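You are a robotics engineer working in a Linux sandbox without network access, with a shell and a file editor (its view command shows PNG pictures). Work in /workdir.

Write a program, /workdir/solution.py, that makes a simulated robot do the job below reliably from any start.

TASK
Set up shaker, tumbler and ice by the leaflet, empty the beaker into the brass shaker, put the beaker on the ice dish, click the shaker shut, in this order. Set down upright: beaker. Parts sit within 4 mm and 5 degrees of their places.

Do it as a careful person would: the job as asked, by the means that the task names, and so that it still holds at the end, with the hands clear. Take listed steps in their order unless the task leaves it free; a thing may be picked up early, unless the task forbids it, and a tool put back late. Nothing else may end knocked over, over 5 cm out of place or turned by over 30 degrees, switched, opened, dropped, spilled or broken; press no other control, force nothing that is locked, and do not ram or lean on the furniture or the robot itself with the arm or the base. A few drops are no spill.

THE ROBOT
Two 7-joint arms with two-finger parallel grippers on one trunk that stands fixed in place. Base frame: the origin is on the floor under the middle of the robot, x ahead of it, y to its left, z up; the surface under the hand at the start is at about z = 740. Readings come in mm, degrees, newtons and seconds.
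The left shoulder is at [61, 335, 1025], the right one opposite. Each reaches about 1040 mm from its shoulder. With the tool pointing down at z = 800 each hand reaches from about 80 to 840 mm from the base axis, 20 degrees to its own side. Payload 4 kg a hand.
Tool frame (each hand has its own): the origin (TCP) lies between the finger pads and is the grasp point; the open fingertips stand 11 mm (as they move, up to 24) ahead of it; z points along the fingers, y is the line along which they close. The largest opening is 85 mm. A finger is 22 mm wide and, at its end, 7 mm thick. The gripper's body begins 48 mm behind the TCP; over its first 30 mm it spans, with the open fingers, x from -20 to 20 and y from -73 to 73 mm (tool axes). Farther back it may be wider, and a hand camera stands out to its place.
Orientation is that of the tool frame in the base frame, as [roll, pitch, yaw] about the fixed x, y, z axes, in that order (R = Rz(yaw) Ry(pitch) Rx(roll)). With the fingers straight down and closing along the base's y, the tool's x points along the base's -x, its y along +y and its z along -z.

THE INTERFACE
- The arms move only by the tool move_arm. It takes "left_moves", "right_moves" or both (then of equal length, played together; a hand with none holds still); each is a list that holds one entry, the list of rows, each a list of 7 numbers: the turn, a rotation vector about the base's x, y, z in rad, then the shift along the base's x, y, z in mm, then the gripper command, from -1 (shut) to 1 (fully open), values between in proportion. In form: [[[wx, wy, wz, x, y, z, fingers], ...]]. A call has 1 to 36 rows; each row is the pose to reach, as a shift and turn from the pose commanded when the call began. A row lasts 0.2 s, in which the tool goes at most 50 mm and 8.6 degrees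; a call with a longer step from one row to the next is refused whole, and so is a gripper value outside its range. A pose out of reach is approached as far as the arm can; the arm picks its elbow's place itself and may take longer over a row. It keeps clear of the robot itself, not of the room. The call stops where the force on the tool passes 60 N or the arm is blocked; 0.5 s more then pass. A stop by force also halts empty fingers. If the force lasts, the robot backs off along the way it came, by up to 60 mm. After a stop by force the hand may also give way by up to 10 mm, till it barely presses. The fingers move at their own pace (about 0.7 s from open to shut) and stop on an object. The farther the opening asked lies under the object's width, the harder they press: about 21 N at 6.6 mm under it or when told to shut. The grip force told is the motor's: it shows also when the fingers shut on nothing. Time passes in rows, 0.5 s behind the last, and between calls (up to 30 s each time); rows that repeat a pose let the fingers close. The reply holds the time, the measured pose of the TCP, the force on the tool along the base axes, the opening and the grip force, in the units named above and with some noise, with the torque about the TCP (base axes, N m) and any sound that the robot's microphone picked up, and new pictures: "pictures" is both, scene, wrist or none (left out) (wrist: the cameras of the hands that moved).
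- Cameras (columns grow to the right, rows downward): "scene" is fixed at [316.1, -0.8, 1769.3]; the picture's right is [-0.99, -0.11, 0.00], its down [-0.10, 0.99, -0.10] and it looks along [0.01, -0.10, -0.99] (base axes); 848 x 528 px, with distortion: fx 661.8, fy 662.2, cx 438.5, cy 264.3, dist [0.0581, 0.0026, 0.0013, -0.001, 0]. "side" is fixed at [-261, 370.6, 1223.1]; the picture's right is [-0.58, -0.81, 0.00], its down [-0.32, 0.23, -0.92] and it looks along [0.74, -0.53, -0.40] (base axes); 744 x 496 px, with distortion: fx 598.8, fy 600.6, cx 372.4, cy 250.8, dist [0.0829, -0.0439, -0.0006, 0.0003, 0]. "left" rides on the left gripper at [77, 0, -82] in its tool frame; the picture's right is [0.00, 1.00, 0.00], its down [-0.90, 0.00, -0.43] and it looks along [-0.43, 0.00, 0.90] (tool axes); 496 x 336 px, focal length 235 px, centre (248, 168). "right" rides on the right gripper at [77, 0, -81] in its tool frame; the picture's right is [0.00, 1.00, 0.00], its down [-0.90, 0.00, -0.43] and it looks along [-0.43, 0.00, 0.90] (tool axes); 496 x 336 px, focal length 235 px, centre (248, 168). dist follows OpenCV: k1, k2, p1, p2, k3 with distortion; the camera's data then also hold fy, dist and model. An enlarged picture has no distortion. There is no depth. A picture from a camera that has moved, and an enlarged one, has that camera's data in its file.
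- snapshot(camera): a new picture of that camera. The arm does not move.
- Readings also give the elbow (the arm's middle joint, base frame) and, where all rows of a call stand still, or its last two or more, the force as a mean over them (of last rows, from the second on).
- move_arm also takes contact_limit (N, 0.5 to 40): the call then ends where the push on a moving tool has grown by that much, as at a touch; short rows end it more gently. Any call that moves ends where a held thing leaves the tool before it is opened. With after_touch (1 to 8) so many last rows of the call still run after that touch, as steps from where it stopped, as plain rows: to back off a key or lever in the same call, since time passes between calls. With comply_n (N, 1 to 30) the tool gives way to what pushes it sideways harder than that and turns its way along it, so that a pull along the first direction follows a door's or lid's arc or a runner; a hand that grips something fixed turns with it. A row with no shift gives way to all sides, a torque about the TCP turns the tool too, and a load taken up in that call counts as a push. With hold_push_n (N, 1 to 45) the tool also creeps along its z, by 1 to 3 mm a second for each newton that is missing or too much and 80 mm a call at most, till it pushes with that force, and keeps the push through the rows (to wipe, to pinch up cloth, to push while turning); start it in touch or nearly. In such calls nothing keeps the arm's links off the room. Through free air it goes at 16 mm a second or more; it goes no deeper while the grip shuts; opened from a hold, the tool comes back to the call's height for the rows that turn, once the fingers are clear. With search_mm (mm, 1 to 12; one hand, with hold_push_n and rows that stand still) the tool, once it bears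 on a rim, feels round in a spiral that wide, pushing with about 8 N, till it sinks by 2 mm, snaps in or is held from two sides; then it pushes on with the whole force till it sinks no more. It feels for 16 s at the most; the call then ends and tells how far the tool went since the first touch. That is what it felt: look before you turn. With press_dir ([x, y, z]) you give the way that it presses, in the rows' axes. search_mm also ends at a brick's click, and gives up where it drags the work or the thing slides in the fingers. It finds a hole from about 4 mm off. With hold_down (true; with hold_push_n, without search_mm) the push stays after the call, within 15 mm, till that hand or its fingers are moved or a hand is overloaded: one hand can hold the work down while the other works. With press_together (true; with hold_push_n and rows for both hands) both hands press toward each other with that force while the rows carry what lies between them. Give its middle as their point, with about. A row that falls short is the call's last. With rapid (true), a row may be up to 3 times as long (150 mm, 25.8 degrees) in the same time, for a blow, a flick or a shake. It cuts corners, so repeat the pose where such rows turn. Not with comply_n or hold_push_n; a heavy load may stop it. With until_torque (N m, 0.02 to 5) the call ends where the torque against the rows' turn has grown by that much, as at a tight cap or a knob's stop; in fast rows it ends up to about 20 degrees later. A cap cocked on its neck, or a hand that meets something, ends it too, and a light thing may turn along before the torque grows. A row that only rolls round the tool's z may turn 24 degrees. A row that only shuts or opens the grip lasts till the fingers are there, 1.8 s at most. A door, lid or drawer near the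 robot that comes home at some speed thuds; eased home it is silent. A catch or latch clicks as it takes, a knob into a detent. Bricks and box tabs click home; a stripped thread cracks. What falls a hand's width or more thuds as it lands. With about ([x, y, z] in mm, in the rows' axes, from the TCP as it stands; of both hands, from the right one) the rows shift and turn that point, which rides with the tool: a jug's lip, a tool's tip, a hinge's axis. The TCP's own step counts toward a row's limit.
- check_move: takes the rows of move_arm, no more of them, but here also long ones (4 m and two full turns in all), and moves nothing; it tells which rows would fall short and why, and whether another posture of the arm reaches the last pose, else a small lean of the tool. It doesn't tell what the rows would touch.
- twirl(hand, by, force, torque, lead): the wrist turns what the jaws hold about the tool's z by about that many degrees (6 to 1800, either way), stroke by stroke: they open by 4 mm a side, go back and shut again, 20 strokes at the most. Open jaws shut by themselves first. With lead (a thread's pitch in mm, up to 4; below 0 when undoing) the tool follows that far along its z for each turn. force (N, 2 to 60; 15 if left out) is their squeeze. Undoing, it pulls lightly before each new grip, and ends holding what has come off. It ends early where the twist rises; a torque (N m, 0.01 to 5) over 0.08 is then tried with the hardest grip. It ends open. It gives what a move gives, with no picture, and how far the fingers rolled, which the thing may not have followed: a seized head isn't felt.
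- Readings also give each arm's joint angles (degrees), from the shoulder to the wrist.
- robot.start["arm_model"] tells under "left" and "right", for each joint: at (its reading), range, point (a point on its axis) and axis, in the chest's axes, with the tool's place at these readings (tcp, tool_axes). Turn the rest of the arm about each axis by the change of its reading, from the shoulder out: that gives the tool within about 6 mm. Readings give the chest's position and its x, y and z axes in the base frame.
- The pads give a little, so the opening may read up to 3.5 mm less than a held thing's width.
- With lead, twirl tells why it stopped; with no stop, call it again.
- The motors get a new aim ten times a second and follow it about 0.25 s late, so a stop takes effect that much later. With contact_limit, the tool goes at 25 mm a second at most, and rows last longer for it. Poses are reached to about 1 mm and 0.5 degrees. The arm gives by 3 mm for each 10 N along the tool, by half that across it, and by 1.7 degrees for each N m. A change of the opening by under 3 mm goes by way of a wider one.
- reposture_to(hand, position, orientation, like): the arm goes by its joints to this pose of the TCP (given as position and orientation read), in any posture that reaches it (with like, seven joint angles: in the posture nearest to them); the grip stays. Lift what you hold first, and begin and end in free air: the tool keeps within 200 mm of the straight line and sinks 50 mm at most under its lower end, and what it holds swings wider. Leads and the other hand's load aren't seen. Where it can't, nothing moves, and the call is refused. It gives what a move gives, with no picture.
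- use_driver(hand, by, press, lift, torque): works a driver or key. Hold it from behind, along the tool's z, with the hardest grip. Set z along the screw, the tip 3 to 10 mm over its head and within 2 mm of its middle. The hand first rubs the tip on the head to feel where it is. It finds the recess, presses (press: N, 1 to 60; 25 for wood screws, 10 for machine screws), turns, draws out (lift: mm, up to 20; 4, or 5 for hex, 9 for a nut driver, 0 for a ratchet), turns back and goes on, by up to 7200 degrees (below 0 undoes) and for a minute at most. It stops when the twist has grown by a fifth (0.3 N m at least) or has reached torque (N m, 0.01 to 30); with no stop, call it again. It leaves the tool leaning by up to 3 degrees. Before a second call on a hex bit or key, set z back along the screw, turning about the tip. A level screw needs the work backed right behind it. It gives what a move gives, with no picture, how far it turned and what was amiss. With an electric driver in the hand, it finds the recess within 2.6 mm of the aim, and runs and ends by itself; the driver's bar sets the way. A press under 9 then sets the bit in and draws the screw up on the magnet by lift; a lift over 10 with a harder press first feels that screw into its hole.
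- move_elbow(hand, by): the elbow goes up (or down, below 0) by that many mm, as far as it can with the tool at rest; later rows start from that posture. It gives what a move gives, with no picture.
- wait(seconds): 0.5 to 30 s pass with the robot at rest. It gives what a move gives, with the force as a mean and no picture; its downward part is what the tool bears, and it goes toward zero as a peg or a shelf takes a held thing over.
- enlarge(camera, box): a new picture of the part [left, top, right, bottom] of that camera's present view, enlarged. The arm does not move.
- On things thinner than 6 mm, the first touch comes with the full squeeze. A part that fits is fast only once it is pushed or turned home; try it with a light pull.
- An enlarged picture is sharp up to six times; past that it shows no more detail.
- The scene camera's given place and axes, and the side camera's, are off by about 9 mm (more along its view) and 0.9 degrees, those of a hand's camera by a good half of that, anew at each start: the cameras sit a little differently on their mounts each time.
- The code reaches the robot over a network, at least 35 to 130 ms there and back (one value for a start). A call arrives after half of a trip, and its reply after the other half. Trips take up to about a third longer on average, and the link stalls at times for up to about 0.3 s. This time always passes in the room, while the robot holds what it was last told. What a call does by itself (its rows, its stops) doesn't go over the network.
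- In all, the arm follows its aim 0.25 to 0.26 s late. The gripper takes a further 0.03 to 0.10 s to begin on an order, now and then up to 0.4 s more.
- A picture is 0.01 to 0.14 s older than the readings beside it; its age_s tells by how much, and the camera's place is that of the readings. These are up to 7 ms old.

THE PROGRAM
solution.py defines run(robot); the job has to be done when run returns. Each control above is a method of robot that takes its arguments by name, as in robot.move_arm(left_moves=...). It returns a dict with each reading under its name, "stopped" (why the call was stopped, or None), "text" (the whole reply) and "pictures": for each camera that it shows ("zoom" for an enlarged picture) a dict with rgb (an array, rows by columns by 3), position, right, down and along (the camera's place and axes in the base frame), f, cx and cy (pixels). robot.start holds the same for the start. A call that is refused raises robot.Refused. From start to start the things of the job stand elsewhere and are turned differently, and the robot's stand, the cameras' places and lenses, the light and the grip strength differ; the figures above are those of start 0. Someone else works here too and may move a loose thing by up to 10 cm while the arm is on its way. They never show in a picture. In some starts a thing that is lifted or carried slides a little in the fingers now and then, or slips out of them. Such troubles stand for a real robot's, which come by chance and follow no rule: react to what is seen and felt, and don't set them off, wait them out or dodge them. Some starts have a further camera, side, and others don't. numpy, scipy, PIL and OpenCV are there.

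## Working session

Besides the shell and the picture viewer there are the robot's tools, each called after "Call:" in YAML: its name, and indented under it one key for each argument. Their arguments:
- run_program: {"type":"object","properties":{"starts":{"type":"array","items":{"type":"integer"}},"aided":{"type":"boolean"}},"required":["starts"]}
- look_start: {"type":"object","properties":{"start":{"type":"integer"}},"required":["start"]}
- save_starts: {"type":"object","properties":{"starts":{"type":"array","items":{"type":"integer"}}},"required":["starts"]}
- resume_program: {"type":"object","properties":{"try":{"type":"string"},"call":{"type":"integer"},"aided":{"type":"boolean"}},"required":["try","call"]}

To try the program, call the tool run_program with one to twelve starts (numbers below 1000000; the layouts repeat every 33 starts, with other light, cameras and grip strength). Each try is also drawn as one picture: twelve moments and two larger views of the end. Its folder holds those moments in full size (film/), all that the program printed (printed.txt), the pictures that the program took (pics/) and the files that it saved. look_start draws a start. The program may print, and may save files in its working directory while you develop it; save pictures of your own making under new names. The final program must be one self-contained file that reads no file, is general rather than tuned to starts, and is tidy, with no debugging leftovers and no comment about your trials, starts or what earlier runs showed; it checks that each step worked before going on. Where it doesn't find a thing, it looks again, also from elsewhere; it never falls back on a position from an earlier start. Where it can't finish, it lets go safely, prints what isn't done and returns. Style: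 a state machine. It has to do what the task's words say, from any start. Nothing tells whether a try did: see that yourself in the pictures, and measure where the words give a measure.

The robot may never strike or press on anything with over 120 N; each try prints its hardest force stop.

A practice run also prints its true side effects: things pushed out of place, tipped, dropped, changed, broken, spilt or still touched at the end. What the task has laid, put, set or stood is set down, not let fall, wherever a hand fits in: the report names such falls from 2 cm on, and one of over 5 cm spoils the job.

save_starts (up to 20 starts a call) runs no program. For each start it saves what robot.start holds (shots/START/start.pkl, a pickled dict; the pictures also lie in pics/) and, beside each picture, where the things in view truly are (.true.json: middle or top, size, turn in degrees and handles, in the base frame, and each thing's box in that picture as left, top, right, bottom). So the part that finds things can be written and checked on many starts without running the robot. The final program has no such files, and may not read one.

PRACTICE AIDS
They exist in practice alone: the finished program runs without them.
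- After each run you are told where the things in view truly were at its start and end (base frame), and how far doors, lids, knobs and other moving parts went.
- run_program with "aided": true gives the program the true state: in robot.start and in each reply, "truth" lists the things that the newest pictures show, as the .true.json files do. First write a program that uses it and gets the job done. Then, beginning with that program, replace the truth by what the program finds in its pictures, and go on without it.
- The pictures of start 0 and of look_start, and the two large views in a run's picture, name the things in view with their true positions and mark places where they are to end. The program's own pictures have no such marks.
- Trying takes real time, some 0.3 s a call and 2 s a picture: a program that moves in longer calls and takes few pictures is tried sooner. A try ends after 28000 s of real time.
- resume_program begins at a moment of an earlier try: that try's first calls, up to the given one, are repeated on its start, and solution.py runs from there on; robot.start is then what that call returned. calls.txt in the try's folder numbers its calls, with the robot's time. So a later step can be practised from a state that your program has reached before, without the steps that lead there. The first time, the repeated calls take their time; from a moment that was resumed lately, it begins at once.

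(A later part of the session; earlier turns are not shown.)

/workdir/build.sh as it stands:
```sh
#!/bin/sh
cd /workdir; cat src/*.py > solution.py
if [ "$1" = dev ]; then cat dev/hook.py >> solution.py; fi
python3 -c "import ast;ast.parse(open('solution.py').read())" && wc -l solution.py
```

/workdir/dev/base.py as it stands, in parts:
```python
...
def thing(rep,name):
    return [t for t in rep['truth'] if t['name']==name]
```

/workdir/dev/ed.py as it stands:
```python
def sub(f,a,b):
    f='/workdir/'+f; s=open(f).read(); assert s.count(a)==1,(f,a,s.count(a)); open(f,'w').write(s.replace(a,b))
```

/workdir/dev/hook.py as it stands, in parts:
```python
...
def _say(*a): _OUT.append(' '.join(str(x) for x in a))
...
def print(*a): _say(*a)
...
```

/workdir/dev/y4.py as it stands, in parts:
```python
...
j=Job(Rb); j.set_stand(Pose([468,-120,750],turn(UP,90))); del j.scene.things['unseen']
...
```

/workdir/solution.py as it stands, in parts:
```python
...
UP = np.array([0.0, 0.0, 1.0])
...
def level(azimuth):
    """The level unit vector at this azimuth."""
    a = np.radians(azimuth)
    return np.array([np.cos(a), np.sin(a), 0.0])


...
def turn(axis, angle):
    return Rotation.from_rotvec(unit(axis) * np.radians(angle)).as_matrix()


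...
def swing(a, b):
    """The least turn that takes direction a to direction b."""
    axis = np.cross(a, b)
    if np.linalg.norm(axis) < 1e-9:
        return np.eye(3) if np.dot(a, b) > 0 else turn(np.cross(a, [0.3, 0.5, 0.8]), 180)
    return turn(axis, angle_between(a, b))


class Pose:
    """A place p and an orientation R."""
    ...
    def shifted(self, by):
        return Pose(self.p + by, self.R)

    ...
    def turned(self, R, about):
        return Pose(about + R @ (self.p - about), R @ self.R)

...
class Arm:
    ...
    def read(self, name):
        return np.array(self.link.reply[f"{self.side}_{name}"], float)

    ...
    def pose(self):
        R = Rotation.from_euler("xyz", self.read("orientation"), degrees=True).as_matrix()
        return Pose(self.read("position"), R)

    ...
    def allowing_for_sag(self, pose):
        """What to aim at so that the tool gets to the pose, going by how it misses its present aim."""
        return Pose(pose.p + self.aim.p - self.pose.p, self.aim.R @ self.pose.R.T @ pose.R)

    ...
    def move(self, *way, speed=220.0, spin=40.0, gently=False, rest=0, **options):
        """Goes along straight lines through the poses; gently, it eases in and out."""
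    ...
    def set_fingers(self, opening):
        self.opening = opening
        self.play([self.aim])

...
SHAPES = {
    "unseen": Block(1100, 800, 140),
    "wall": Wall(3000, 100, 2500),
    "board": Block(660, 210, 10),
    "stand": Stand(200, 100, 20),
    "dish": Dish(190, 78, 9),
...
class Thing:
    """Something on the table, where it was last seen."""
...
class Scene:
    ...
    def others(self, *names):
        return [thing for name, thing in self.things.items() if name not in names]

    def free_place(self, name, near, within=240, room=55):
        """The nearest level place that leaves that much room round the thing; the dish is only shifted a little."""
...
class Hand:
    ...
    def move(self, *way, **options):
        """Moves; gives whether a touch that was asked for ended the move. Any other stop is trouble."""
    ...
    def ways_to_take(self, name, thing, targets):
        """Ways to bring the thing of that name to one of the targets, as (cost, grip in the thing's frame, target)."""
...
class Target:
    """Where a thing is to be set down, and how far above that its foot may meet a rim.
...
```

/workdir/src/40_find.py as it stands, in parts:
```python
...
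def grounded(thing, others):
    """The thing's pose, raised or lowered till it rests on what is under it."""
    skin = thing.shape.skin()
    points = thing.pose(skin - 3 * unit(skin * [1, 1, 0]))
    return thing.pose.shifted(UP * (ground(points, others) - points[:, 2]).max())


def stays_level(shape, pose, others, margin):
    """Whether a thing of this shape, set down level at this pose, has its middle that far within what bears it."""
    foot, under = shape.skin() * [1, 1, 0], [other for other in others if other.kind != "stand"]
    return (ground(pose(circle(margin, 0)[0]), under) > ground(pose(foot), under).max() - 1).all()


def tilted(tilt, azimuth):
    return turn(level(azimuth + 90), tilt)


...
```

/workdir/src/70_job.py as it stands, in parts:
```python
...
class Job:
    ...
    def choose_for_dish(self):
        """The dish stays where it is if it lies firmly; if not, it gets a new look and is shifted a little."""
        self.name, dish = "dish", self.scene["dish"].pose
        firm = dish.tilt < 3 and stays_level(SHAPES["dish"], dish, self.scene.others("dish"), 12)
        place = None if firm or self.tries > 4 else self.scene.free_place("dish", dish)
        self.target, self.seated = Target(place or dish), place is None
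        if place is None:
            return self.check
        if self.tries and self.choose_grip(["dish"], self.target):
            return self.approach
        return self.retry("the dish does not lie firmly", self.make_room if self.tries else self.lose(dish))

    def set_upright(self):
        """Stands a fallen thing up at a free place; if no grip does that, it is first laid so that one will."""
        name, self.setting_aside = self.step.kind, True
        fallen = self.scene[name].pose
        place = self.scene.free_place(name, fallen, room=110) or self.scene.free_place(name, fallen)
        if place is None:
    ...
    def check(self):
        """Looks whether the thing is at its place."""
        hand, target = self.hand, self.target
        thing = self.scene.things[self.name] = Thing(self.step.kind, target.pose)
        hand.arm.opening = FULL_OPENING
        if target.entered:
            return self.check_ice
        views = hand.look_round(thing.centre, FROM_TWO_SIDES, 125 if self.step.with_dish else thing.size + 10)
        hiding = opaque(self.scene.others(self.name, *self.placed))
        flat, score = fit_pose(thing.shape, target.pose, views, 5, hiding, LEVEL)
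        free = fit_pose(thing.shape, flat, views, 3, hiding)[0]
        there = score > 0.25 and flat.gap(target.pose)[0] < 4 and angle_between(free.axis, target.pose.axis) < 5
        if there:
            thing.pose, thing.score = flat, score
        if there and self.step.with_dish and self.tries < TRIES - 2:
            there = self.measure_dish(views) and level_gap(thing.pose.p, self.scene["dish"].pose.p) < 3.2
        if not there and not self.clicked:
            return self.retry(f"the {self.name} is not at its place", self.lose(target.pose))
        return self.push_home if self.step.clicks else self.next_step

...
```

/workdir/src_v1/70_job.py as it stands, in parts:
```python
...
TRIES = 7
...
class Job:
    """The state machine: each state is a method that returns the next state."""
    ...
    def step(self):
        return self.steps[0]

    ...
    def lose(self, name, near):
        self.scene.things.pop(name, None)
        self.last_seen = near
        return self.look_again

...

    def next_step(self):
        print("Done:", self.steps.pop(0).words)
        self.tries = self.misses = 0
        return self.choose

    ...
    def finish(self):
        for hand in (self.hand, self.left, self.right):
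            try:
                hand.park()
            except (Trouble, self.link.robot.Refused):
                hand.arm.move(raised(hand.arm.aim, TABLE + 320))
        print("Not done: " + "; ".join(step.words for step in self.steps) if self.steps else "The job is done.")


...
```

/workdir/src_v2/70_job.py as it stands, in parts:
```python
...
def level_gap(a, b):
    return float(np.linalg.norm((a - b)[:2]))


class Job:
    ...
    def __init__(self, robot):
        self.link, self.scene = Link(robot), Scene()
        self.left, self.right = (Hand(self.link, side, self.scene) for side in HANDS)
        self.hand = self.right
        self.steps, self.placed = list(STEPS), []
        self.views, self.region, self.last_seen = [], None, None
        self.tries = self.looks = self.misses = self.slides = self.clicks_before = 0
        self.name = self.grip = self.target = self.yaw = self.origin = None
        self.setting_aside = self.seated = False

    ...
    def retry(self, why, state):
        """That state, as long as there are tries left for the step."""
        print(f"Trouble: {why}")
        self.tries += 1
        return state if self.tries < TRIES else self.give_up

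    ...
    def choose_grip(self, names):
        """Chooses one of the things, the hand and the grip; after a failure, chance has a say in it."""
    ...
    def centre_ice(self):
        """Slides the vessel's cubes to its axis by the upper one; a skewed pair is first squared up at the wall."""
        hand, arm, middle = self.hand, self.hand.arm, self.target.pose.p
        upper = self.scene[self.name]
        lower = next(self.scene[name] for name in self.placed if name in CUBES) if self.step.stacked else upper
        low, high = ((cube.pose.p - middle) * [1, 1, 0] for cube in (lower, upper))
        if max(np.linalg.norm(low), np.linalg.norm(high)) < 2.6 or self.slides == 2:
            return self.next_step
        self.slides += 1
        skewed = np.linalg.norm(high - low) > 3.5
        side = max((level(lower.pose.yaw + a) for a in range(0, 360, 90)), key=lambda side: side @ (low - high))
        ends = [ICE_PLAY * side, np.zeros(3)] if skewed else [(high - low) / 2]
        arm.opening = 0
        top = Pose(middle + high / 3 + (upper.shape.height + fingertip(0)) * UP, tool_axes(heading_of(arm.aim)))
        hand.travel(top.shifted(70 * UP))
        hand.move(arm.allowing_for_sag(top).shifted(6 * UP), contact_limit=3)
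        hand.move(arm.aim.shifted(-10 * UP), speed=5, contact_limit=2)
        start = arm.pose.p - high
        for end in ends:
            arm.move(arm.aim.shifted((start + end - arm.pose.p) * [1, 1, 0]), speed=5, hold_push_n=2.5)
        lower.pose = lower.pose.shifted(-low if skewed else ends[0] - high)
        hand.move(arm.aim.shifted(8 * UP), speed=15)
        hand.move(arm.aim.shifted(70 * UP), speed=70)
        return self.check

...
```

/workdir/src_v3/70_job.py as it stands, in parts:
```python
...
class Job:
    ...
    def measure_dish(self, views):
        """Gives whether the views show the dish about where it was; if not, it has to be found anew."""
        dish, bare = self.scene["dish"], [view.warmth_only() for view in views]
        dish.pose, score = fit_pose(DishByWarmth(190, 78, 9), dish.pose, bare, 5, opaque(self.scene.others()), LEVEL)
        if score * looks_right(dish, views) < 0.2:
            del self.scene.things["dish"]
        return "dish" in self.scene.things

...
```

```bash
cd /workdir && cat > /tmp/e1.py <<'EOF'
exec(open('dev/ed.py').read())
sub('src/40_find.py','''def stays_level(''','''def settled(thing, others):
    """The pose of a flat thing, tipped till its middle is as low as what is under it allows."""
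    flat = swing(thing.pose.axis, UP)
    poses = [thing.pose.turned(tilted(*tip) @ flat, thing.centre) for tip in product(range(13), range(0, 360, 15))]
    return min((grounded(Thing(thing.kind, pose), others) for pose in poses), key=lambda pose: pose(thing.shape.middle)[2])


def stays_level(''')
sub('src/70_job.py','''        """The dish stays where it is if it lies firmly; if not, it gets a new look and is shifted a little."""
        self.name, dish = "dish", self.scene["dish"].pose
        firm = dish.tilt < 3 and stays_level(SHAPES["dish"], dish, self.scene.others("dish"), 12)
        place = None if firm or self.tries > 4 else self.scene.free_place("dish", dish)
        self.target, self.seated = Target(place or dish), place is None
        if place is None:
            return self.check
        if self.tries and self.choose_grip(["dish"], self.target):
            return self.approach
        return self.retry("the dish does not lie firmly", self.make_room if self.tries else self.lose(dish))
''','''        """The dish stays where it is if it lies firmly; if not, it gets a new look and is shifted a little.

        Its height and tilt are hard to see, so for the grip they are taken from what it rests on.
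        """
        self.name, dish, others = "dish", self.scene["dish"], self.scene.others("dish")
        firm = dish.pose.tilt < 3 and stays_level(dish.shape, dish.pose, others, 12)
        if not firm:
            dish.pose = (grounded if stays_level(dish.shape, dish.pose, others, 0) else settled)(dish, others)
        place = None if firm or self.tries > 4 else self.scene.free_place("dish", dish.pose)
        self.target, self.seated = Target(place or dish.pose), place is None
        if place is None:
            return self.check if dish.pose.tilt < 3 else self.pass_over
        if self.tries and self.choose_grip(["dish"], self.target):
            return self.approach
        return self.retry("the dish does not lie firmly", self.make_room if self.tries else self.lose(dish.pose))
''')
sub('src/70_job.py','''        self.steps, self.placed = list(STEPS), []
''','''        self.steps, self.placed, self.amiss = list(STEPS), [], []
''')
sub('src/70_job.py','''        if there and self.step.with_dish and self.tries < TRIES - 2:
            there = self.measure_dish(views) and level_gap(thing.pose.p, self.scene["dish"].pose.p) < 3.2
''','''        if there and self.step.with_dish:
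            dish = self.scene["dish"]
            there = self.measure_dish(views) and level_gap(thing.pose.p, dish.pose.p) < 3
            if not there and self.tries >= TRIES - 2:
                self.scene.things["dish"] = dish
                return self.pass_over
''')
sub('src/70_job.py','''        if max(np.linalg.norm(low), np.linalg.norm(high)) < 2.6 or self.slides == 2:
            return self.next_step
''','''        off = max(np.linalg.norm(low), np.linalg.norm(high))
        if off < 2.6 or self.slides == 2:
            return self.next_step if off < 4 else self.pass_over
''')
sub('src/70_job.py','''    def next_step(self):
        print("Done:", self.steps.pop(0).words)
''','''    def pass_over(self):
        """Leaves a thing that cannot be got quite right as it is, and goes on with the rest."""
        self.amiss.append(self.step)
        return self.next_step

    def next_step(self):
        print("Out of true:" if self.step in self.amiss else "Done:", self.steps.pop(0).words)
''')
sub('src/70_job.py','''        print("Not done: " + "; ".join(step.words for step in self.steps) if self.steps else "The job is done.")
''','''        undone = self.amiss + self.steps
        print("Not done: " + "; ".join(step.words for step in undone) if undone else "The job is done.")
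''')
EOF
python3 /tmp/e1.py && cat > dev/y7.py <<'EOF'

_ld=Job.let_down
def _exp(j):
    if j.name!='lid': return _ld(j)
    arm=j.hand.arm; R=arm.aim.R; rng=np.random.default_rng(len(_LOG)); S=j.scene['shaker'].pose.p
    T=lambda n:sorted([t for t in _TRUTH if n in t['name'] and level_gap(np.array(t['centre']),S)<25],key=lambda t:t['centre'][2])
    C=lambda n:np.array(T(n)[0]['centre'])
    def ice(): return np.mean([t['centre'] for t in T('cube')],0)[:2]-C('brass')[:2] if T('cube') else np.array([np.nan]*2)
    plan=[(h,d) for h in (901,903.5,906,908) for d in (0.5,1.5,2.5)]; rng.shuffle(plan)
    for h,d in plan:
        to=np.append(C('brass')[:2],0)+d*level(rng.uniform(0,360))+arm.pose.p-C('lid')
        arm.move(Pose(to+912*UP,R),speed=25,rest=1); a=ice()
        arm.move(arm.allowing_for_sag(Pose(to+h*UP,R)),speed=6,contact_limit=2.5); p=C('lid')-C('brass')*[1,1,0]; b=ice()
        arm.set_fingers(62); arm.move(arm.aim,rest=5); c=ice()
        _say('>>',h,d,*p,T('lid')[0]['centre'][2],T('lid')[0]['tilt'],*np.round([np.linalg.norm(b-a),np.linalg.norm(c-b),np.linalg.norm(a)],1))
        arm.move(arm.allowing_for_sag(Pose(C('lid')+33*UP,R)),speed=25); arm.set_fingers(0); arm.move(arm.aim.shifted(16*UP),speed=15,rest=5)
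        if not j.hand.holds: break
    return None
Job.let_down=_exp
STEPS=tuple(s for s in STEPS if 'tumbler' not in s.words)
EOF
cat > dev/y8.py <<'EOF'
__name__='x'
exec(open('/workdir/dev/y4.py').read())
o=j.scene.others()
for x,yaw in ((349.8,84),(358,84),(330,84),(355,30),(345,0),(340,60),(362,90)):
    t=time.time(); th=j.scene.things['dish']=Thing('dish',Pose([x,91,742],tilted(5,180)@turn(UP,yaw))); th.pose=settled(th,o); t=time.time()-t; place=j.scene.free_place('dish',th.pose)
    print(x,yaw,th.centre,th.pose.axis,round(th.pose.tilt),place and place.p,place and [len(h.ways_to_take('dish',th,[Target(place)])) for h in (j.left,j.right)],round(t,2))
EOF
python3 dev/y8.py; ./build.sh dev && cat dev/y7.py >> solution.py
```

```text
349.8 84 [349.41  91.   751.04] [-0.14  0.    0.99] 8 [380.03  91.   750.  ] [6, 5] 0.02
358 84 [357.61  91.   752.76] [-0.17  0.    0.98] 10 [382.39  91.   750.  ] [6, 6] 0.02
330 84 [329.61  91.   750.23] [-0.12  0.    0.99] 7 [312.16  91.   740.  ] [0, 0] 0.02
355 30 [354.61  91.   752.5 ] [-0.08  0.02  1.  ] 5 [378.99  90.9  750.  ] [5, 5] 0.02
345 0 [344.61  91.   749.68] [-0.05  0.    1.  ] 3 [380.84  91.   750.  ] [4, 5] 0.02
340 60 [339.61  91.   751.77] [-0.09  0.    1.  ] 5 [382.  91. 750.] [6, 5] 0.02
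362 90 [361.61  91.   749.73] [-0.14  0.    0.99] 8 [380.23  91.   750.  ] [6, 6] 0.02
2446 solution.py
```

```bash
cd /workdir && ls && cat dev/y7.py && cat build.sh && grep -n "JUST_PAST_THE_RIM" -r src
```

```text
build.sh
data
dev
dump.py
m.py
mont.py
pics
runs
shots
solution.py
src
src_v1
src_v2
src_v3
src_v4
src_v5
src_v6
src_v7
src_v8
start0
v

_ld=Job.let_down
def _exp(j):
    if j.name!='lid': return _ld(j)
    arm=j.hand.arm; R=arm.aim.R; rng=np.random.default_rng(len(_LOG)); S=j.scene['shaker'].pose.p
    T=lambda n:sorted([t for t in _TRUTH if n in t['name'] and level_gap(np.array(t['centre']),S)<25],key=lambda t:t['centre'][2])
    C=lambda n:np.array(T(n)[0]['centre'])
    def ice(): return np.mean([t['centre'] for t in T('cube')],0)[:2]-C('brass')[:2] if T('cube') else np.array([np.nan]*2)
    plan=[(h,d) for h in (901,903.5,906,908) for d in (0.5,1.5,2.5)]; rng.shuffle(plan)
    for h,d in plan:
        to=np.append(C('brass')[:2],0)+d*level(rng.uniform(0,360))+arm.pose.p-C('lid')
        arm.move(Pose(to+912*UP,R),speed=25,rest=1); a=ice()
        arm.move(arm.allowing_for_sag(Pose(to+h*UP,R)),speed=6,contact_limit=2.5); p=C('lid')-C('brass')*[1,1,0]; b=ice()
        arm.set_fingers(62); arm.move(arm.aim,rest=5); c=ice()
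        _say('>>',h,d,*p,T('lid')[0]['centre'][2],T('lid')[0]['tilt'],*np.round([np.linalg.norm(b-a),np.linalg.norm(c-b),np.linalg.norm(a)],1))
        arm.move(arm.allowing_for_sag(Pose(C('lid')+33*UP,R)),speed=25); arm.set_fingers(0); arm.move(arm.aim.shifted(16*UP),speed=15,rest=5)
        if not j.hand.holds: break
    return None
Job.let_down=_exp
STEPS=tuple(s for s in STEPS if 'tumbler' not in s.words)
#!/bin/sh
cd /workdir; cat src/*.py > solution.py
if [ "$1" = dev ]; then cat dev/hook.py >> solution.py; fi
python3 -c "import ast;ast.parse(open('solution.py').read())" && wc -l solution.py
src/60_hand.py:277:JUST_PAST_THE_RIM = (((7.5, 6),), 10)
src/70_job.py:222:            return Target(seat, step.rim, JUST_PAST_THE_RIM if step.kind == "lid" else TILL_IT_TOUCHES)
```

```bash
cd /workdir && wc -l src/*.py solution.py && tail -60 solution.py
```

```text
   124 src/00_head.py
   198 src/10_arm.py
   242 src/20_view.py
   328 src/30_shapes.py
   359 src/40_find.py
   183 src/50_plan.py
   292 src/60_hand.py
   587 src/70_job.py
  2466 solution.py
  4779 total
def _loads(data,robot):
    class U(pickle.Unpickler):
        def persistent_load(s,i):
            return robot if i=='robot' else globals()[i[2:]] if i[0]=='c' else STEPS[int(i[2:])] if i[0]=='s' else SHAPES[i[2:]] if i[0]=='h' else np.zeros(*eval(i[2:]))
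    return U(io.BytesIO(zlib.decompress(data))).load()
def _state(name):
    old=getattr(Job,name)
    def new(j):
        v,j.views=j.views,[]; f=io.BytesIO()
        try: _P(f).dump(j); _CK.append((len(_LOG),name,j.name,zlib.compress(f.getvalue())))
        finally: j.views=v
        return old(j)
    new.__name__=name; setattr(Job,name,new)
for _n in ('choose','approach','grasp','pour','carry','let_down','release','check','recover','look_again','finish','set_upright'): _state(_n)
def _stage(j):
    h=j.hand; arm=h.arm; lean,height,dx,dy=j.stage
    P=[Pose(j.origin.p+[dx,dy,height],tool_axes(a,lean)) for a in range(0,360,15)]
    c=effort(arm,P)+np.where(h.body.gaps(P,j.scene.others()).min(1)>23,0,np.inf); _say('stage cost',c.min())
    h.travel(P[int(c.argmin())]); arm.set_fingers(85); arm.set_fingers(0)
    _say('staged',[(t['name'],t['centre'],t['tilt']) for t in (arm.link.call('snapshot',camera='scene').get('truth') or []) if _KIND.get(t['name'])==kind_of(j.name)])
    raise Trouble('staged drop')
Job.staged=_stage
RESUME=None
_print=print
def print(*a): _say(*a)
def run(robot):
    t0=time.time()
    try:
        if RESUME:
            j=_loads(base64.b64decode(RESUME[1]),_Rec(robot)); j.link.reply={**j.link.reply,**robot.start}
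            _LOG.extend([('x',{},{})]*RESUME[2])
            if 'wall' not in j.scene.things: j.set_stand(j.scene['stand'].pose); j.scene.things.pop('unseen')
            for k,v in RESUME[3].items(): setattr(j,k,v)
            Job.survey=lambda s:getattr(s,RESUME[0]); j.run()
        else: Job(_Rec(robot)).run()
    except Exception: _say(traceback.format_exc())
    open('log.txt','w').write('\n'.join(_OUT)+'\n')
    pickle.dump({'start':{k:v for k,v in robot.start.items()},'log':_LOG,'ck':_CK},open('log.pkl','wb'))
    import resource
    _print('\n'.join(l[:70] for l in _OUT if l.startswith(('Trouble','Not','The','Traceback')))[-300:], f'real {time.time()-t0:.0f} mem {resource.getrusage(0).ru_maxrss>>10}')

_ld=Job.let_down
def _exp(j):
    if j.name!='lid': return _ld(j)
    arm=j.hand.arm; R=arm.aim.R; rng=np.random.default_rng(len(_LOG)); S=j.scene['shaker'].pose.p
    T=lambda n:sorted([t for t in _TRUTH if n in t['name'] and level_gap(np.array(t['centre']),S)<25],key=lambda t:t['centre'][2])
    C=lambda n:np.array(T(n)[0]['centre'])
    def ice(): return np.mean([t['centre'] for t in T('cube')],0)[:2]-C('brass')[:2] if T('cube') else np.array([np.nan]*2)
    plan=[(h,d) for h in (901,903.5,906,908) for d in (0.5,1.5,2.5)]; rng.shuffle(plan)
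    for h,d in plan:
        to=np.append(C('brass')[:2],0)+d*level(rng.uniform(0,360))+arm.pose.p-C('lid')
        arm.move(Pose(to+912*UP,R),speed=25,rest=1); a=ice()
        arm.move(arm.allowing_for_sag(Pose(to+h*UP,R)),speed=6,contact_limit=2.5); p=C('lid')-C('brass')*[1,1,0]; b=ice()
        arm.set_fingers(62); arm.move(arm.aim,rest=5); c=ice()
        _say('>>',h,d,*p,T('lid')[0]['centre'][2],T('lid')[0]['tilt'],*np.round([np.linalg.norm(b-a),np.linalg.norm(c-b),np.linalg.norm(a)],1))
        arm.move(arm.allowing_for_sag(Pose(C('lid')+33*UP,R)),speed=25); arm.set_fingers(0); arm.move(arm.aim.shifted(16*UP),speed=15,rest=5)
        if not j.hand.holds: break
    return None
Job.let_down=_exp
STEPS=tuple(s for s in STEPS if 'tumbler' not in s.words)
```

Call:
run_program:
  starts: [1013,1046,1079,1014,1007,1002]
  aided: true

```text
start 1013: the program ran to its end; ended at 586 s after 440 calls; force stops 0; side effects: cobbler lid is still touched; picture: runs/086_start1013/film.png
truly, at the start (base frame, mm): brass shaker middle [516.0, 60.0, 809.0], turned -90.0 degrees; low tumbler middle [572.0, -201.0, 786.0], turned 95.0 degrees; big ice cube middle [430.0, 167.0, 768.0], turned -161.0 degrees; big ice cube middle [435.0, 115.0, 768.0], turned -161.0 degrees; big ice cube middle [405.0, 46.0, 768.0], turned -1.0 degrees; beaker middle [518.0, 238.0, 796.0], turned -76.0 degrees; ice dish middle [349.0, 91.0, 752.0], turned 84.0 degrees; strainer insert middle [570.0, -364.0, 763.0], turned 115.0 degrees; domed shaker lid middle [435.0, -467.0, 776.0], turned -17.0 degrees; shaker cap middle [348.0, -171.0, 758.0], turned 81.0 degrees; slate stand middle [468.0, -120.0, 760.0], turned -90.0 degrees; shaker board middle [468.0, -120.0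, 745.0], turned -90.0 degrees
truly, at the end (base frame, mm): brass shaker middle [468.0, -73.0, 817.0], turned -91.0 degrees; low tumbler middle [572.0, -201.0, 786.0], turned 95.0 degrees; big ice cube middle [458.0, 175.0, 768.0], turned -43.0 degrees; big ice cube middle [466.0, -78.0, 817.0], turned -103.0 degrees; big ice cube middle [466.0, -79.0, 780.0], turned -1.0 degrees; beaker middle [375.0, 108.0, 810.0], turned -115.0 degrees; ice dish middle [375.0, 109.0, 754.0], turned 91.0 degrees; strainer insert middle [468.0, -73.0, 882.0], turned 122.0 degrees; domed shaker lid middle [468.0, -73.0, 914.0], turned -1.0 degrees; shaker cap middle [348.0, -171.0, 758.0], turned 81.0 degrees; slate stand middle [468.0, -120.0, 760.0], turned -90.0 degrees; shaker board middle [468.0, -120.0, 745.0], turned -90.0 degrees; leaflet middle [796.0, -44.0, 873.0], turned -90.0 degrees
Trouble: the dish does not lie firmly
Trouble: the dish is not at its place
Trouble: the lid slipped out of the fingers real 1533 mem 447

start 1046: the program ran to its end; ended at 576 s after 429 calls; force stops 0; side effects: cobbler lid is still touched; picture: runs/086_start1046/film.png
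truly, at the start (base frame, mm): brass shaker middle [516.0, 60.0, 809.0], turned -90.0 degrees; low tumbler middle [572.0, -201.0, 786.0], turned 95.0 degrees; big ice cube middle [430.0, 167.0, 768.0], turned -161.0 degrees; big ice cube middle [435.0, 115.0, 768.0], turned -161.0 degrees; big ice cube middle [405.0, 46.0, 768.0], turned -1.0 degrees; beaker middle [518.0, 238.0, 796.0], turned -76.0 degrees; ice dish middle [349.0, 91.0, 752.0], turned 84.0 degrees; strainer insert middle [570.0, -364.0, 763.0], turned 115.0 degrees; domed shaker lid middle [435.0, -467.0, 776.0], turned -17.0 degrees; shaker cap middle [348.0, -171.0, 758.0], turned 81.0 degrees; slate stand middle [468.0, -120.0, 760.0], turned -90.0 degrees; shaker board middle [468.0, -120.0, 745.0], turned -90.0 degrees
truly, at the end (base frame, mm): brass shaker middle [470.0, -73.0, 817.0], turned -89.0 degrees; low tumbler middle [572.0, -201.0, 786.0], turned 95.0 degrees; big ice cube middle [466.0, -66.0, 817.0], turned -60.0 degrees; big ice cube middle [468.0, -67.0, 780.0], turned -66.0 degrees; big ice cube middle [440.0, 26.0, 768.0], turned -20.0 degrees; beaker middle [381.0, 93.0, 810.0], turned -86.0 degrees; ice dish middle [380.0, 95.0, 754.0], turned 88.0 degrees; strainer insert middle [469.0, -72.0, 882.0], turned 114.0 degrees; domed shaker lid middle [469.0, -71.0, 914.0], turned -22.0 degrees; shaker cap middle [348.0, -171.0, 758.0], turned 81.0 degrees; slate stand middle [468.0, -120.0, 760.0], turned -90.0 degrees; shaker board middle [468.0, -120.0, 745.0], turned -90.0 degrees; leaflet middle [796.0, -44.0, 873.0], turned -90.0 degrees
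Trouble: the dish does not lie firmly
Trouble: the dish is not at its place real 1693 mem 447

start 1079: the program ran to its end; ended at 552 s after 394 calls; force stops 0; side effects: cobbler lid is still touched; picture: runs/086_start1079/film.png
truly, at the start (base frame, mm): brass shaker middle [516.0, 60.0, 809.0], turned -90.0 degrees; low tumbler middle [572.0, -201.0, 786.0], turned 94.0 degrees; big ice cube middle [430.0, 167.0, 768.0], turned -161.0 degrees; big ice cube middle [435.0, 114.0, 768.0], turned -161.0 degrees; big ice cube middle [405.0, 46.0, 768.0], turned -1.0 degrees; beaker middle [518.0, 238.0, 796.0], turned -76.0 degrees; ice dish middle [349.0, 91.0, 752.0], turned 84.0 degrees; strainer insert middle [570.0, -364.0, 763.0], turned 115.0 degrees; domed shaker lid middle [435.0, -468.0, 776.0], turned -17.0 degrees; shaker cap middle [348.0, -171.0, 758.0], turned 81.0 degrees; slate stand middle [468.0, -120.0, 760.0], turned -90.0 degrees; shaker board middle [468.0, -120.0, 745.0], turned -90.0 degrees
truly, at the end (base frame, mm): brass shaker middle [468.0, -72.0, 817.0], turned -89.0 degrees; low tumbler middle [572.0, -201.0, 786.0], turned 94.0 degrees; big ice cube middle [430.0, 167.0, 768.0], turned -171.0 degrees; big ice cube middle [464.0, -77.0, 817.0], turned -76.0 degrees; big ice cube middle [465.0, -78.0, 780.0], turned 0.0 degrees; beaker middle [310.0, 91.0, 800.0], turned -93.0 degrees; ice dish middle [310.0, 92.0, 744.0], turned 83.0 degrees; strainer insert middle [468.0, -72.0, 882.0], turned 113.0 degrees; domed shaker lid middle [469.0, -73.0, 913.0], turned -7.0 degrees; shaker cap middle [348.0, -171.0, 758.0], turned 81.0 degrees; slate stand middle [468.0, -120.0, 760.0], turned -90.0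 degrees; shaker board middle [468.0, -120.0, 745.0], turned -90.0 degrees; leaflet middle [796.0, -44.0, 873.0], turned -90.0 degrees
Trouble: the dish does not lie firmly real 1562 mem 448

start 1014: the program ran to its end; ended at 361 s after 330 calls; force stops 0; side effects: none; picture: runs/086_start1014/film.png
truly, at the start (base frame, mm): brass shaker middle [602.0, 100.0, 804.0], turned -66.0 degrees; low tumbler middle [593.0, -250.0, 782.0], turned 168.0 degrees; big ice cube middle [469.0, 298.0, 758.0], turned 11.0 degrees; big ice cube middle [336.0, 192.0, 772.0], turned 12.0 degrees; big ice cube middle [412.0, 134.0, 772.0], turned 39.0 degrees; beaker middle [616.0, 198.0, 796.0], turned -86.0 degrees; ice dish middle [375.0, 166.0, 754.0], turned -46.0 degrees; strainer insert middle [602.0, -365.0, 759.0], turned 163.0 degrees; domed shaker lid middle [399.0, -297.0, 779.0], turned 78.0 degrees; shaker cap middle [350.0, -77.0, 758.0], turned 121.0 degrees
truly, at the end (base frame, mm): brass shaker middle [467.0, -20.0, 817.0], turned -49.0 degrees; low tumbler middle [593.0, -250.0, 782.0], turned 168.0 degrees; big ice cube middle [468.0, -20.0, 780.0], turned 0.0 degrees; big ice cube middle [468.0, -20.0, 817.0], turned 0.0 degrees; big ice cube middle [412.0, 134.0, 772.0], turned 39.0 degrees; beaker middle [616.0, 198.0, 796.0], turned -86.0 degrees; ice dish middle [375.0, 166.0, 754.0], turned -46.0 degrees; strainer insert middle [602.0, -365.0, 759.0], turned 163.0 degrees; domed shaker lid middle [399.0, -297.0, 779.0], turned 78.0 degrees; shaker cap middle [350.0, -77.0, 758.0], turned 121.0 degrees
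Trouble: the dish does not lie firmly
Not found: dish
Not done: the ice dish lying level; the beaker emptied into the shaker real 676 mem 447

start 1007: the program ran to its end; ended at 725 s after 554 calls; force stops 0; side effects: none; picture: runs/086_start1007/film.png
truly, at the start (base frame, mm): brass shaker middle [548.0, 72.0, 809.0], turned -78.0 degrees; low tumbler middle [589.0, -284.0, 783.0], turned 107.0 degrees; big ice cube middle [404.0, 172.0, 776.0], turned -3.0 degrees; big ice cube middle [408.0, 82.0, 768.0], turned 2.0 degrees; big ice cube middle [405.0, 45.0, 768.0], turned 1.0 degrees; beaker middle [568.0, 251.0, 796.0], turned -96.0 degrees; ice dish middle [425.0, 214.0, 754.0], turned -82.0 degrees; strainer insert middle [585.0, -169.0, 761.0], turned 82.0 degrees; domed shaker lid middle [515.0, -486.0, 774.0], turned -172.0 degrees; shaker cap middle [319.0, -419.0, 752.0], turned -5.0 degrees; slate stand middle [468.0, -120.0, 760.0], turned -90.0 degrees; shaker board middle [468.0, -120.0, 745.0], turned -90.0 degrees
truly, at the end (base frame, mm): brass shaker middle [470.0, -73.0, 817.0], turned -79.0 degrees; low tumbler middle [589.0, -284.0, 783.0], turned 107.0 degrees; big ice cube middle [468.0, -72.0, 780.0], turned 1.0 degrees; big ice cube middle [408.0, 83.0, 768.0], turned 1.0 degrees; big ice cube middle [468.0, -70.0, 817.0], turned 0.0 degrees; beaker middle [428.0, 220.0, 809.0], turned -152.0 degrees; ice dish middle [425.0, 215.0, 754.0], turned -83.0 degrees; strainer insert middle [585.0, -169.0, 761.0], turned 82.0 degrees; domed shaker lid middle [515.0, -487.0, 774.0], turned -172.0 degrees; shaker cap middle [319.0, -419.0, 752.0], turned -5.0 degrees
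he beaker is not at its place
Trouble: the beaker is not at its place
Trouble: the beaker is not at its place
Trouble: the beaker is not at its place
Trouble: the beaker is not at its place
Trouble: the beaker is not at its place
Not done: the ice dish lying level; the beaker emptied into the shaker real 2083 mem 446

start 1002: the program ran to its end; ended at 612 s after 445 calls; force stops 0; side effects: cobbler lid is still touched; picture: runs/086_start1002/film.png
truly, at the start (base frame, mm): brass shaker middle [519.0, 39.0, 809.0], turned -140.0 degrees; low tumbler middle [560.0, -319.0, 776.0], turned -94.0 degrees; big ice cube middle [353.0, 120.0, 776.0], turned -3.0 degrees; big ice cube middle [353.0, 58.0, 776.0], turned 4.0 degrees; big ice cube middle [358.0, -3.0, 777.0], turned -1.0 degrees; beaker middle [427.0, 212.0, 796.0], turned 75.0 degrees; ice dish middle [325.0, 89.0, 754.0], turned -90.0 degrees; strainer insert middle [365.0, -538.0, 754.0], turned 92.0 degrees; domed shaker lid middle [277.0, -437.0, 775.0], turned -175.0 degrees; shaker cap middle [433.0, -455.0, 762.0], turned -19.0 degrees; slate stand middle [418.0, -170.0, 760.0], turned -90.0 degrees; shaker board middle [418.0, -170.0, 745.0], turned -90.0 degrees; leaflet middle [745.0, -188.0, 873.0], turned -89.0 degrees
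truly, at the end (base frame, mm): brass shaker middle [417.0, -123.0, 817.0], turned -156.0 degrees; low tumbler middle [560.0, -319.0, 776.0], turned -94.0 degrees; big ice cube middle [442.0, 109.0, 768.0], turned -4.0 degrees; big ice cube middle [419.0, -123.0, 780.0], turned 0.0 degrees; big ice cube middle [420.0, -121.0, 817.0], turned 0.0 degrees; beaker middle [331.0, 91.0, 810.0], turned 60.0 degrees; ice dish middle [331.0, 93.0, 754.0], turned -91.0 degrees; strainer insert middle [417.0, -123.0, 882.0], turned 93.0 degrees; domed shaker lid middle [417.0, -124.0, 913.0], turned -173.0 degrees; shaker cap middle [433.0, -455.0, 762.0], turned -19.0 degrees; slate stand middle [418.0, -170.0, 760.0], turned -90.0 degrees; shaker board middle [418.0, -170.0, 745.0], turned -90.0 degrees; leaflet middle [745.0, -188.0, 873.0], turned -89.0 degrees
Trouble: the dish does not lie firmly
Trouble: the dish does not lie firmly
Trouble: the dish is not at its place real 1720 mem 439
```

```bash
cd /workdir && grep -h '>>' runs/086_*/log.txt | sort -k3,3 -k4,4 | cut -c1-120; echo; tail -25 runs/086_start1014/log.txt | cut -c1-200; echo; grep -n -A60 "not lie firmly" runs/086_start1007/log.txt | cut -c1-160 | head -90
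```

```text
>> 901 0.5 -1.0 0.0 901.0 898.0 0 0.0 0.0 3.2
>> 903.5 0.5 -1.0 0.0 902.0 898.0 0 0.0 0.0 7.0
>> 903.5 0.5 -1.0 0.0 903.0 898.0 0 0.0 0.0 1.6
>> 903.5 0.5 -1.0 0.0 904.0 898.0 0 0.0 0.0 3.2
>> 908 0.5 -1.0 -1.0 908.0 898.0 0 0.0 0.0 3.2
>> 901 0.5 0.0 0.0 900.0 898.0 0 0.0 0.0 5.9
>> 901 0.5 0.0 0.0 902.0 898.0 0 0.0 0.0 1.6
>> 901 0.5 0.0 1.0 902.0 898.0 0 0.0 0.0 7.4
>> 903.5 0.5 0.0 1.0 904.0 898.0 0 0.0 0.0 0.7
>> 906 0.5 0.0 0.0 906.0 898.0 0 0.0 0.0 7.2
>> 908 0.5 0.0 -1.0 908.0 898.0 0 0.0 0.0 0.7
>> 908 0.5 0.0 0.0 908.0 898.0 0 0.0 0.0 1.6
>> 906 0.5 1.0 -2.0 906.0 898.0 0 0.0 0.0 0.7
>> 906 0.5 1.0 0.0 906.0 898.0 0 0.0 0.0 3.2
>> 906 0.5 1.0 1.0 907.0 898.0 0 0.0 0.0 1.6
>> 908 0.5 1.0 -1.0 908.0 898.0 0 0.0 0.7 7.4
>> 901 1.5 -1.0 0.0 902.0 898.0 0 0.0 0.0 7.0
>> 901 1.5 -1.0 2.0 906.0 898.0 0 0.0 0.0 3.2
>> 903.5 1.5 -1.0 1.0 905.0 898.0 0 0.0 0.0 2.7
>> 906 1.5 -1.0 -2.0 907.0 898.0 0 0.0 5.5 1.0
>> 906 1.5 -1.0 1.0 905.0 898.0 0 0.0 0.0 1.6
>> 903.5 1.5 -2.0 -1.0 906.0 898.0 0 0.0 0.0 1.6
>> 908 1.5 -2.0 -1.0 907.0 898.0 0 0.0 0.5 0.7
>> 908 1.5 -2.0 1.0 908.0 898.0 0 0.0 0.0 7.2
>> 901 1.5 0.0 -1.0 901.0 898.0 0 0.0 0.0 1.1
>> 901 1.5 0.0 -2.0 903.0 898.0 0 0.5 0.7 0.5
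>> 903.5 1.5 0.0 -1.0 903.0 898.0 0 0.0 0.0 0.7
>> 903.5 1.5 0.0 2.0 906.0 898.0 0 0.0 0.0 7.0
>> 906 1.5 1.0 -2.0 906.0 898.0 0 0.0 0.0 5.9
>> 906 1.5 1.0 1.0 906.0 898.0 0 0.0 0.0 3.2
>> 908 1.5 1.0 0.0 908.0 898.0 0 0.0 0.0 3.2
>> 908 1.5 2.0 -1.0 909.0 898.0 0 0.0 0.0 1.6
>> 901 2.5 -1.0 -2.0 901.0 898.0 0 0.0 0.0 3.2
>> 901 2.5 -1.0 0.0 900.0 898.0 0 1.0 1.0 7.2
>> 906 2.5 -1.0 -2.0 907.0 898.0 0 0.0 0.0 7.2
>> 906 2.5 -1.0 3.0 906.0 898.0 0 0.0 1.0 3.2
>> 903.5 2.5 -2.0 1.0 905.0 898.0 0 0.0 0.0 1.6
>> 908 2.5 -2.0 1.0 908.0 898.0 0 0.0 4.2 1.1
>> 908 2.5 -3.0 2.0 908.0 898.0 0 0.0 0.0 6.5
>> 903.5 2.5 0.0 2.0 906.0 898.0 0 0.0 0.0 3.2
>> 906 2.5 0.0 3.0 907.0 898.0 0 0.0 0.0 1.6
>> 908 2.5 0.0 1.0 908.0 898.0 0 0.0 0.0 5.9
>> 901 2.5 1.0 1.0 906.0 898.0 0 0.0 5.0 1.6
>> 903.5 2.5 1.0 -1.0 905.0 898.0 0 0.0 2.0 7.0
>> 906 2.5 1.0 2.0 906.0 898.0 0 0.0 4.3 1.6
>> 901 2.5 2.0 2.0 906.0 898.0 0 0.0 0.0 5.9
>> 903.5 2.5 2.0 2.0 906.0 898.0 0 0.0 0.0 5.9
>> 908 2.5 2.0 1.0 907.0 898.0 0 0.0 0.5 7.2

[179s #124] choose cube 3 left grip [ 0.  0. 47.] head -78 lean 0
  #127 hover 0.63 moved [ 1.  -0.2 -0. ] err[-1.3 -0.8  0.5] t0/0 y0
  #132 held 0.73 w37.0 prior err[ 0.2 -0.9  0.6] t0/0 y-0 fit err[-0.9  0.3 -1.2] t0/0 y-0
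  #135 held 0.77 w37.0 prior err[-0.7  0.2 -1.6] t0/0 y0 fit err[-1.   0.1 -1.6] t0/0 y0
     base shaker 0.49 [-1.1 -1.   0. ] err[-1.2 -0.6 -0.5] t0/0
  #140 down [0.3 0.5 0.2] head 270 miss 0 [-0.4  0.2 -0.8]
[209s #146]  ice check [ 1.1  0.  -0. ] rim 0.65 best 0.79 true [(1, 0, 780, 0)]
Done: the first cube in the shaker
[209s #146] choose cube 2 left grip [ 0.  0. 47.] head -76 lean 0
  #149 hover 0.70 moved [ 0.  -0.9 -0. ] err[-0.8 -0.3  0.5] t0/0 y1
  #154 held 0.74 w36.8 prior err[-0.1 -0.7 -0.2] t0/0 y-0 fit err[-1.7 -0.  -1.8] t0/0 y-0
  #157 held 0.79 w36.8 prior err[-1.4  0.7 -1.1] t0/0 y-0 fit err[-1.7  0.5 -1.3] t0/0 y-0
     base shaker 0.49 [ 0.3 -0.4  0. ] err[-1.  -0.  -0.5] t0/0
  #162 down [ 0.4  1.4 -0.1] head 270 miss 0 [-0.3  0.1 -0.3]
[238s #168]  ice check [ 0.9  0.1 -0. ] rim 0.64 best 0.80 true [(1, 0, 780, 0), (1, 0, 817, 0)]
Done: the second cube in the shaker
Trouble: the dish does not lie firmly
[250s #186] stock leaflet 0.32 [763. -25. 806.] t0 | beaker 0.67 [615. 198. 796.] t0 | lid 0.63 [ 398. -296.  779.] t0 | strainer 0.56 [ 602. -364.  759.] t9 | tumbler 0.63 [ 593. -250.  782.] t14 | c
   reposture right
[293s #238] stock leaflet 0.32 [763. -25. 806.] t0 | beaker 0.67 [615. 198. 796.] t0 | lid 0.63 [ 398. -296.  779.] t0 | strainer 0.56 [ 602. -364.  759.] t9 | tumbler 0.63 [ 593. -250.  782.] t14 | c
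[319s #276] stock leaflet 0.32 [763. -25. 806.] t0 | beaker 0.67 [615. 198. 796.] t0 | lid 0.63 [ 398. -296.  779.] t0 | strainer 0.56 [ 602. -364.  759.] t9 | tumbler 0.63 [ 593. -250.  782.] t14 | c
   reposture right
[356s #328] stock leaflet 0.32 [763. -25. 806.] t0 | beaker 0.67 [615. 198. 796.] t0 | lid 0.63 [ 398. -296.  779.] t0 | strainer 0.56 [ 602. -364.  759.] t9 | tumbler 0.63 [ 593. -250.  782.] t14 | c
Not found: dish
Not done: the ice dish lying level; the beaker emptied into the shaker and stood on the dish; the strainer in the shaker; the lid clicked on; the cap clicked on
```

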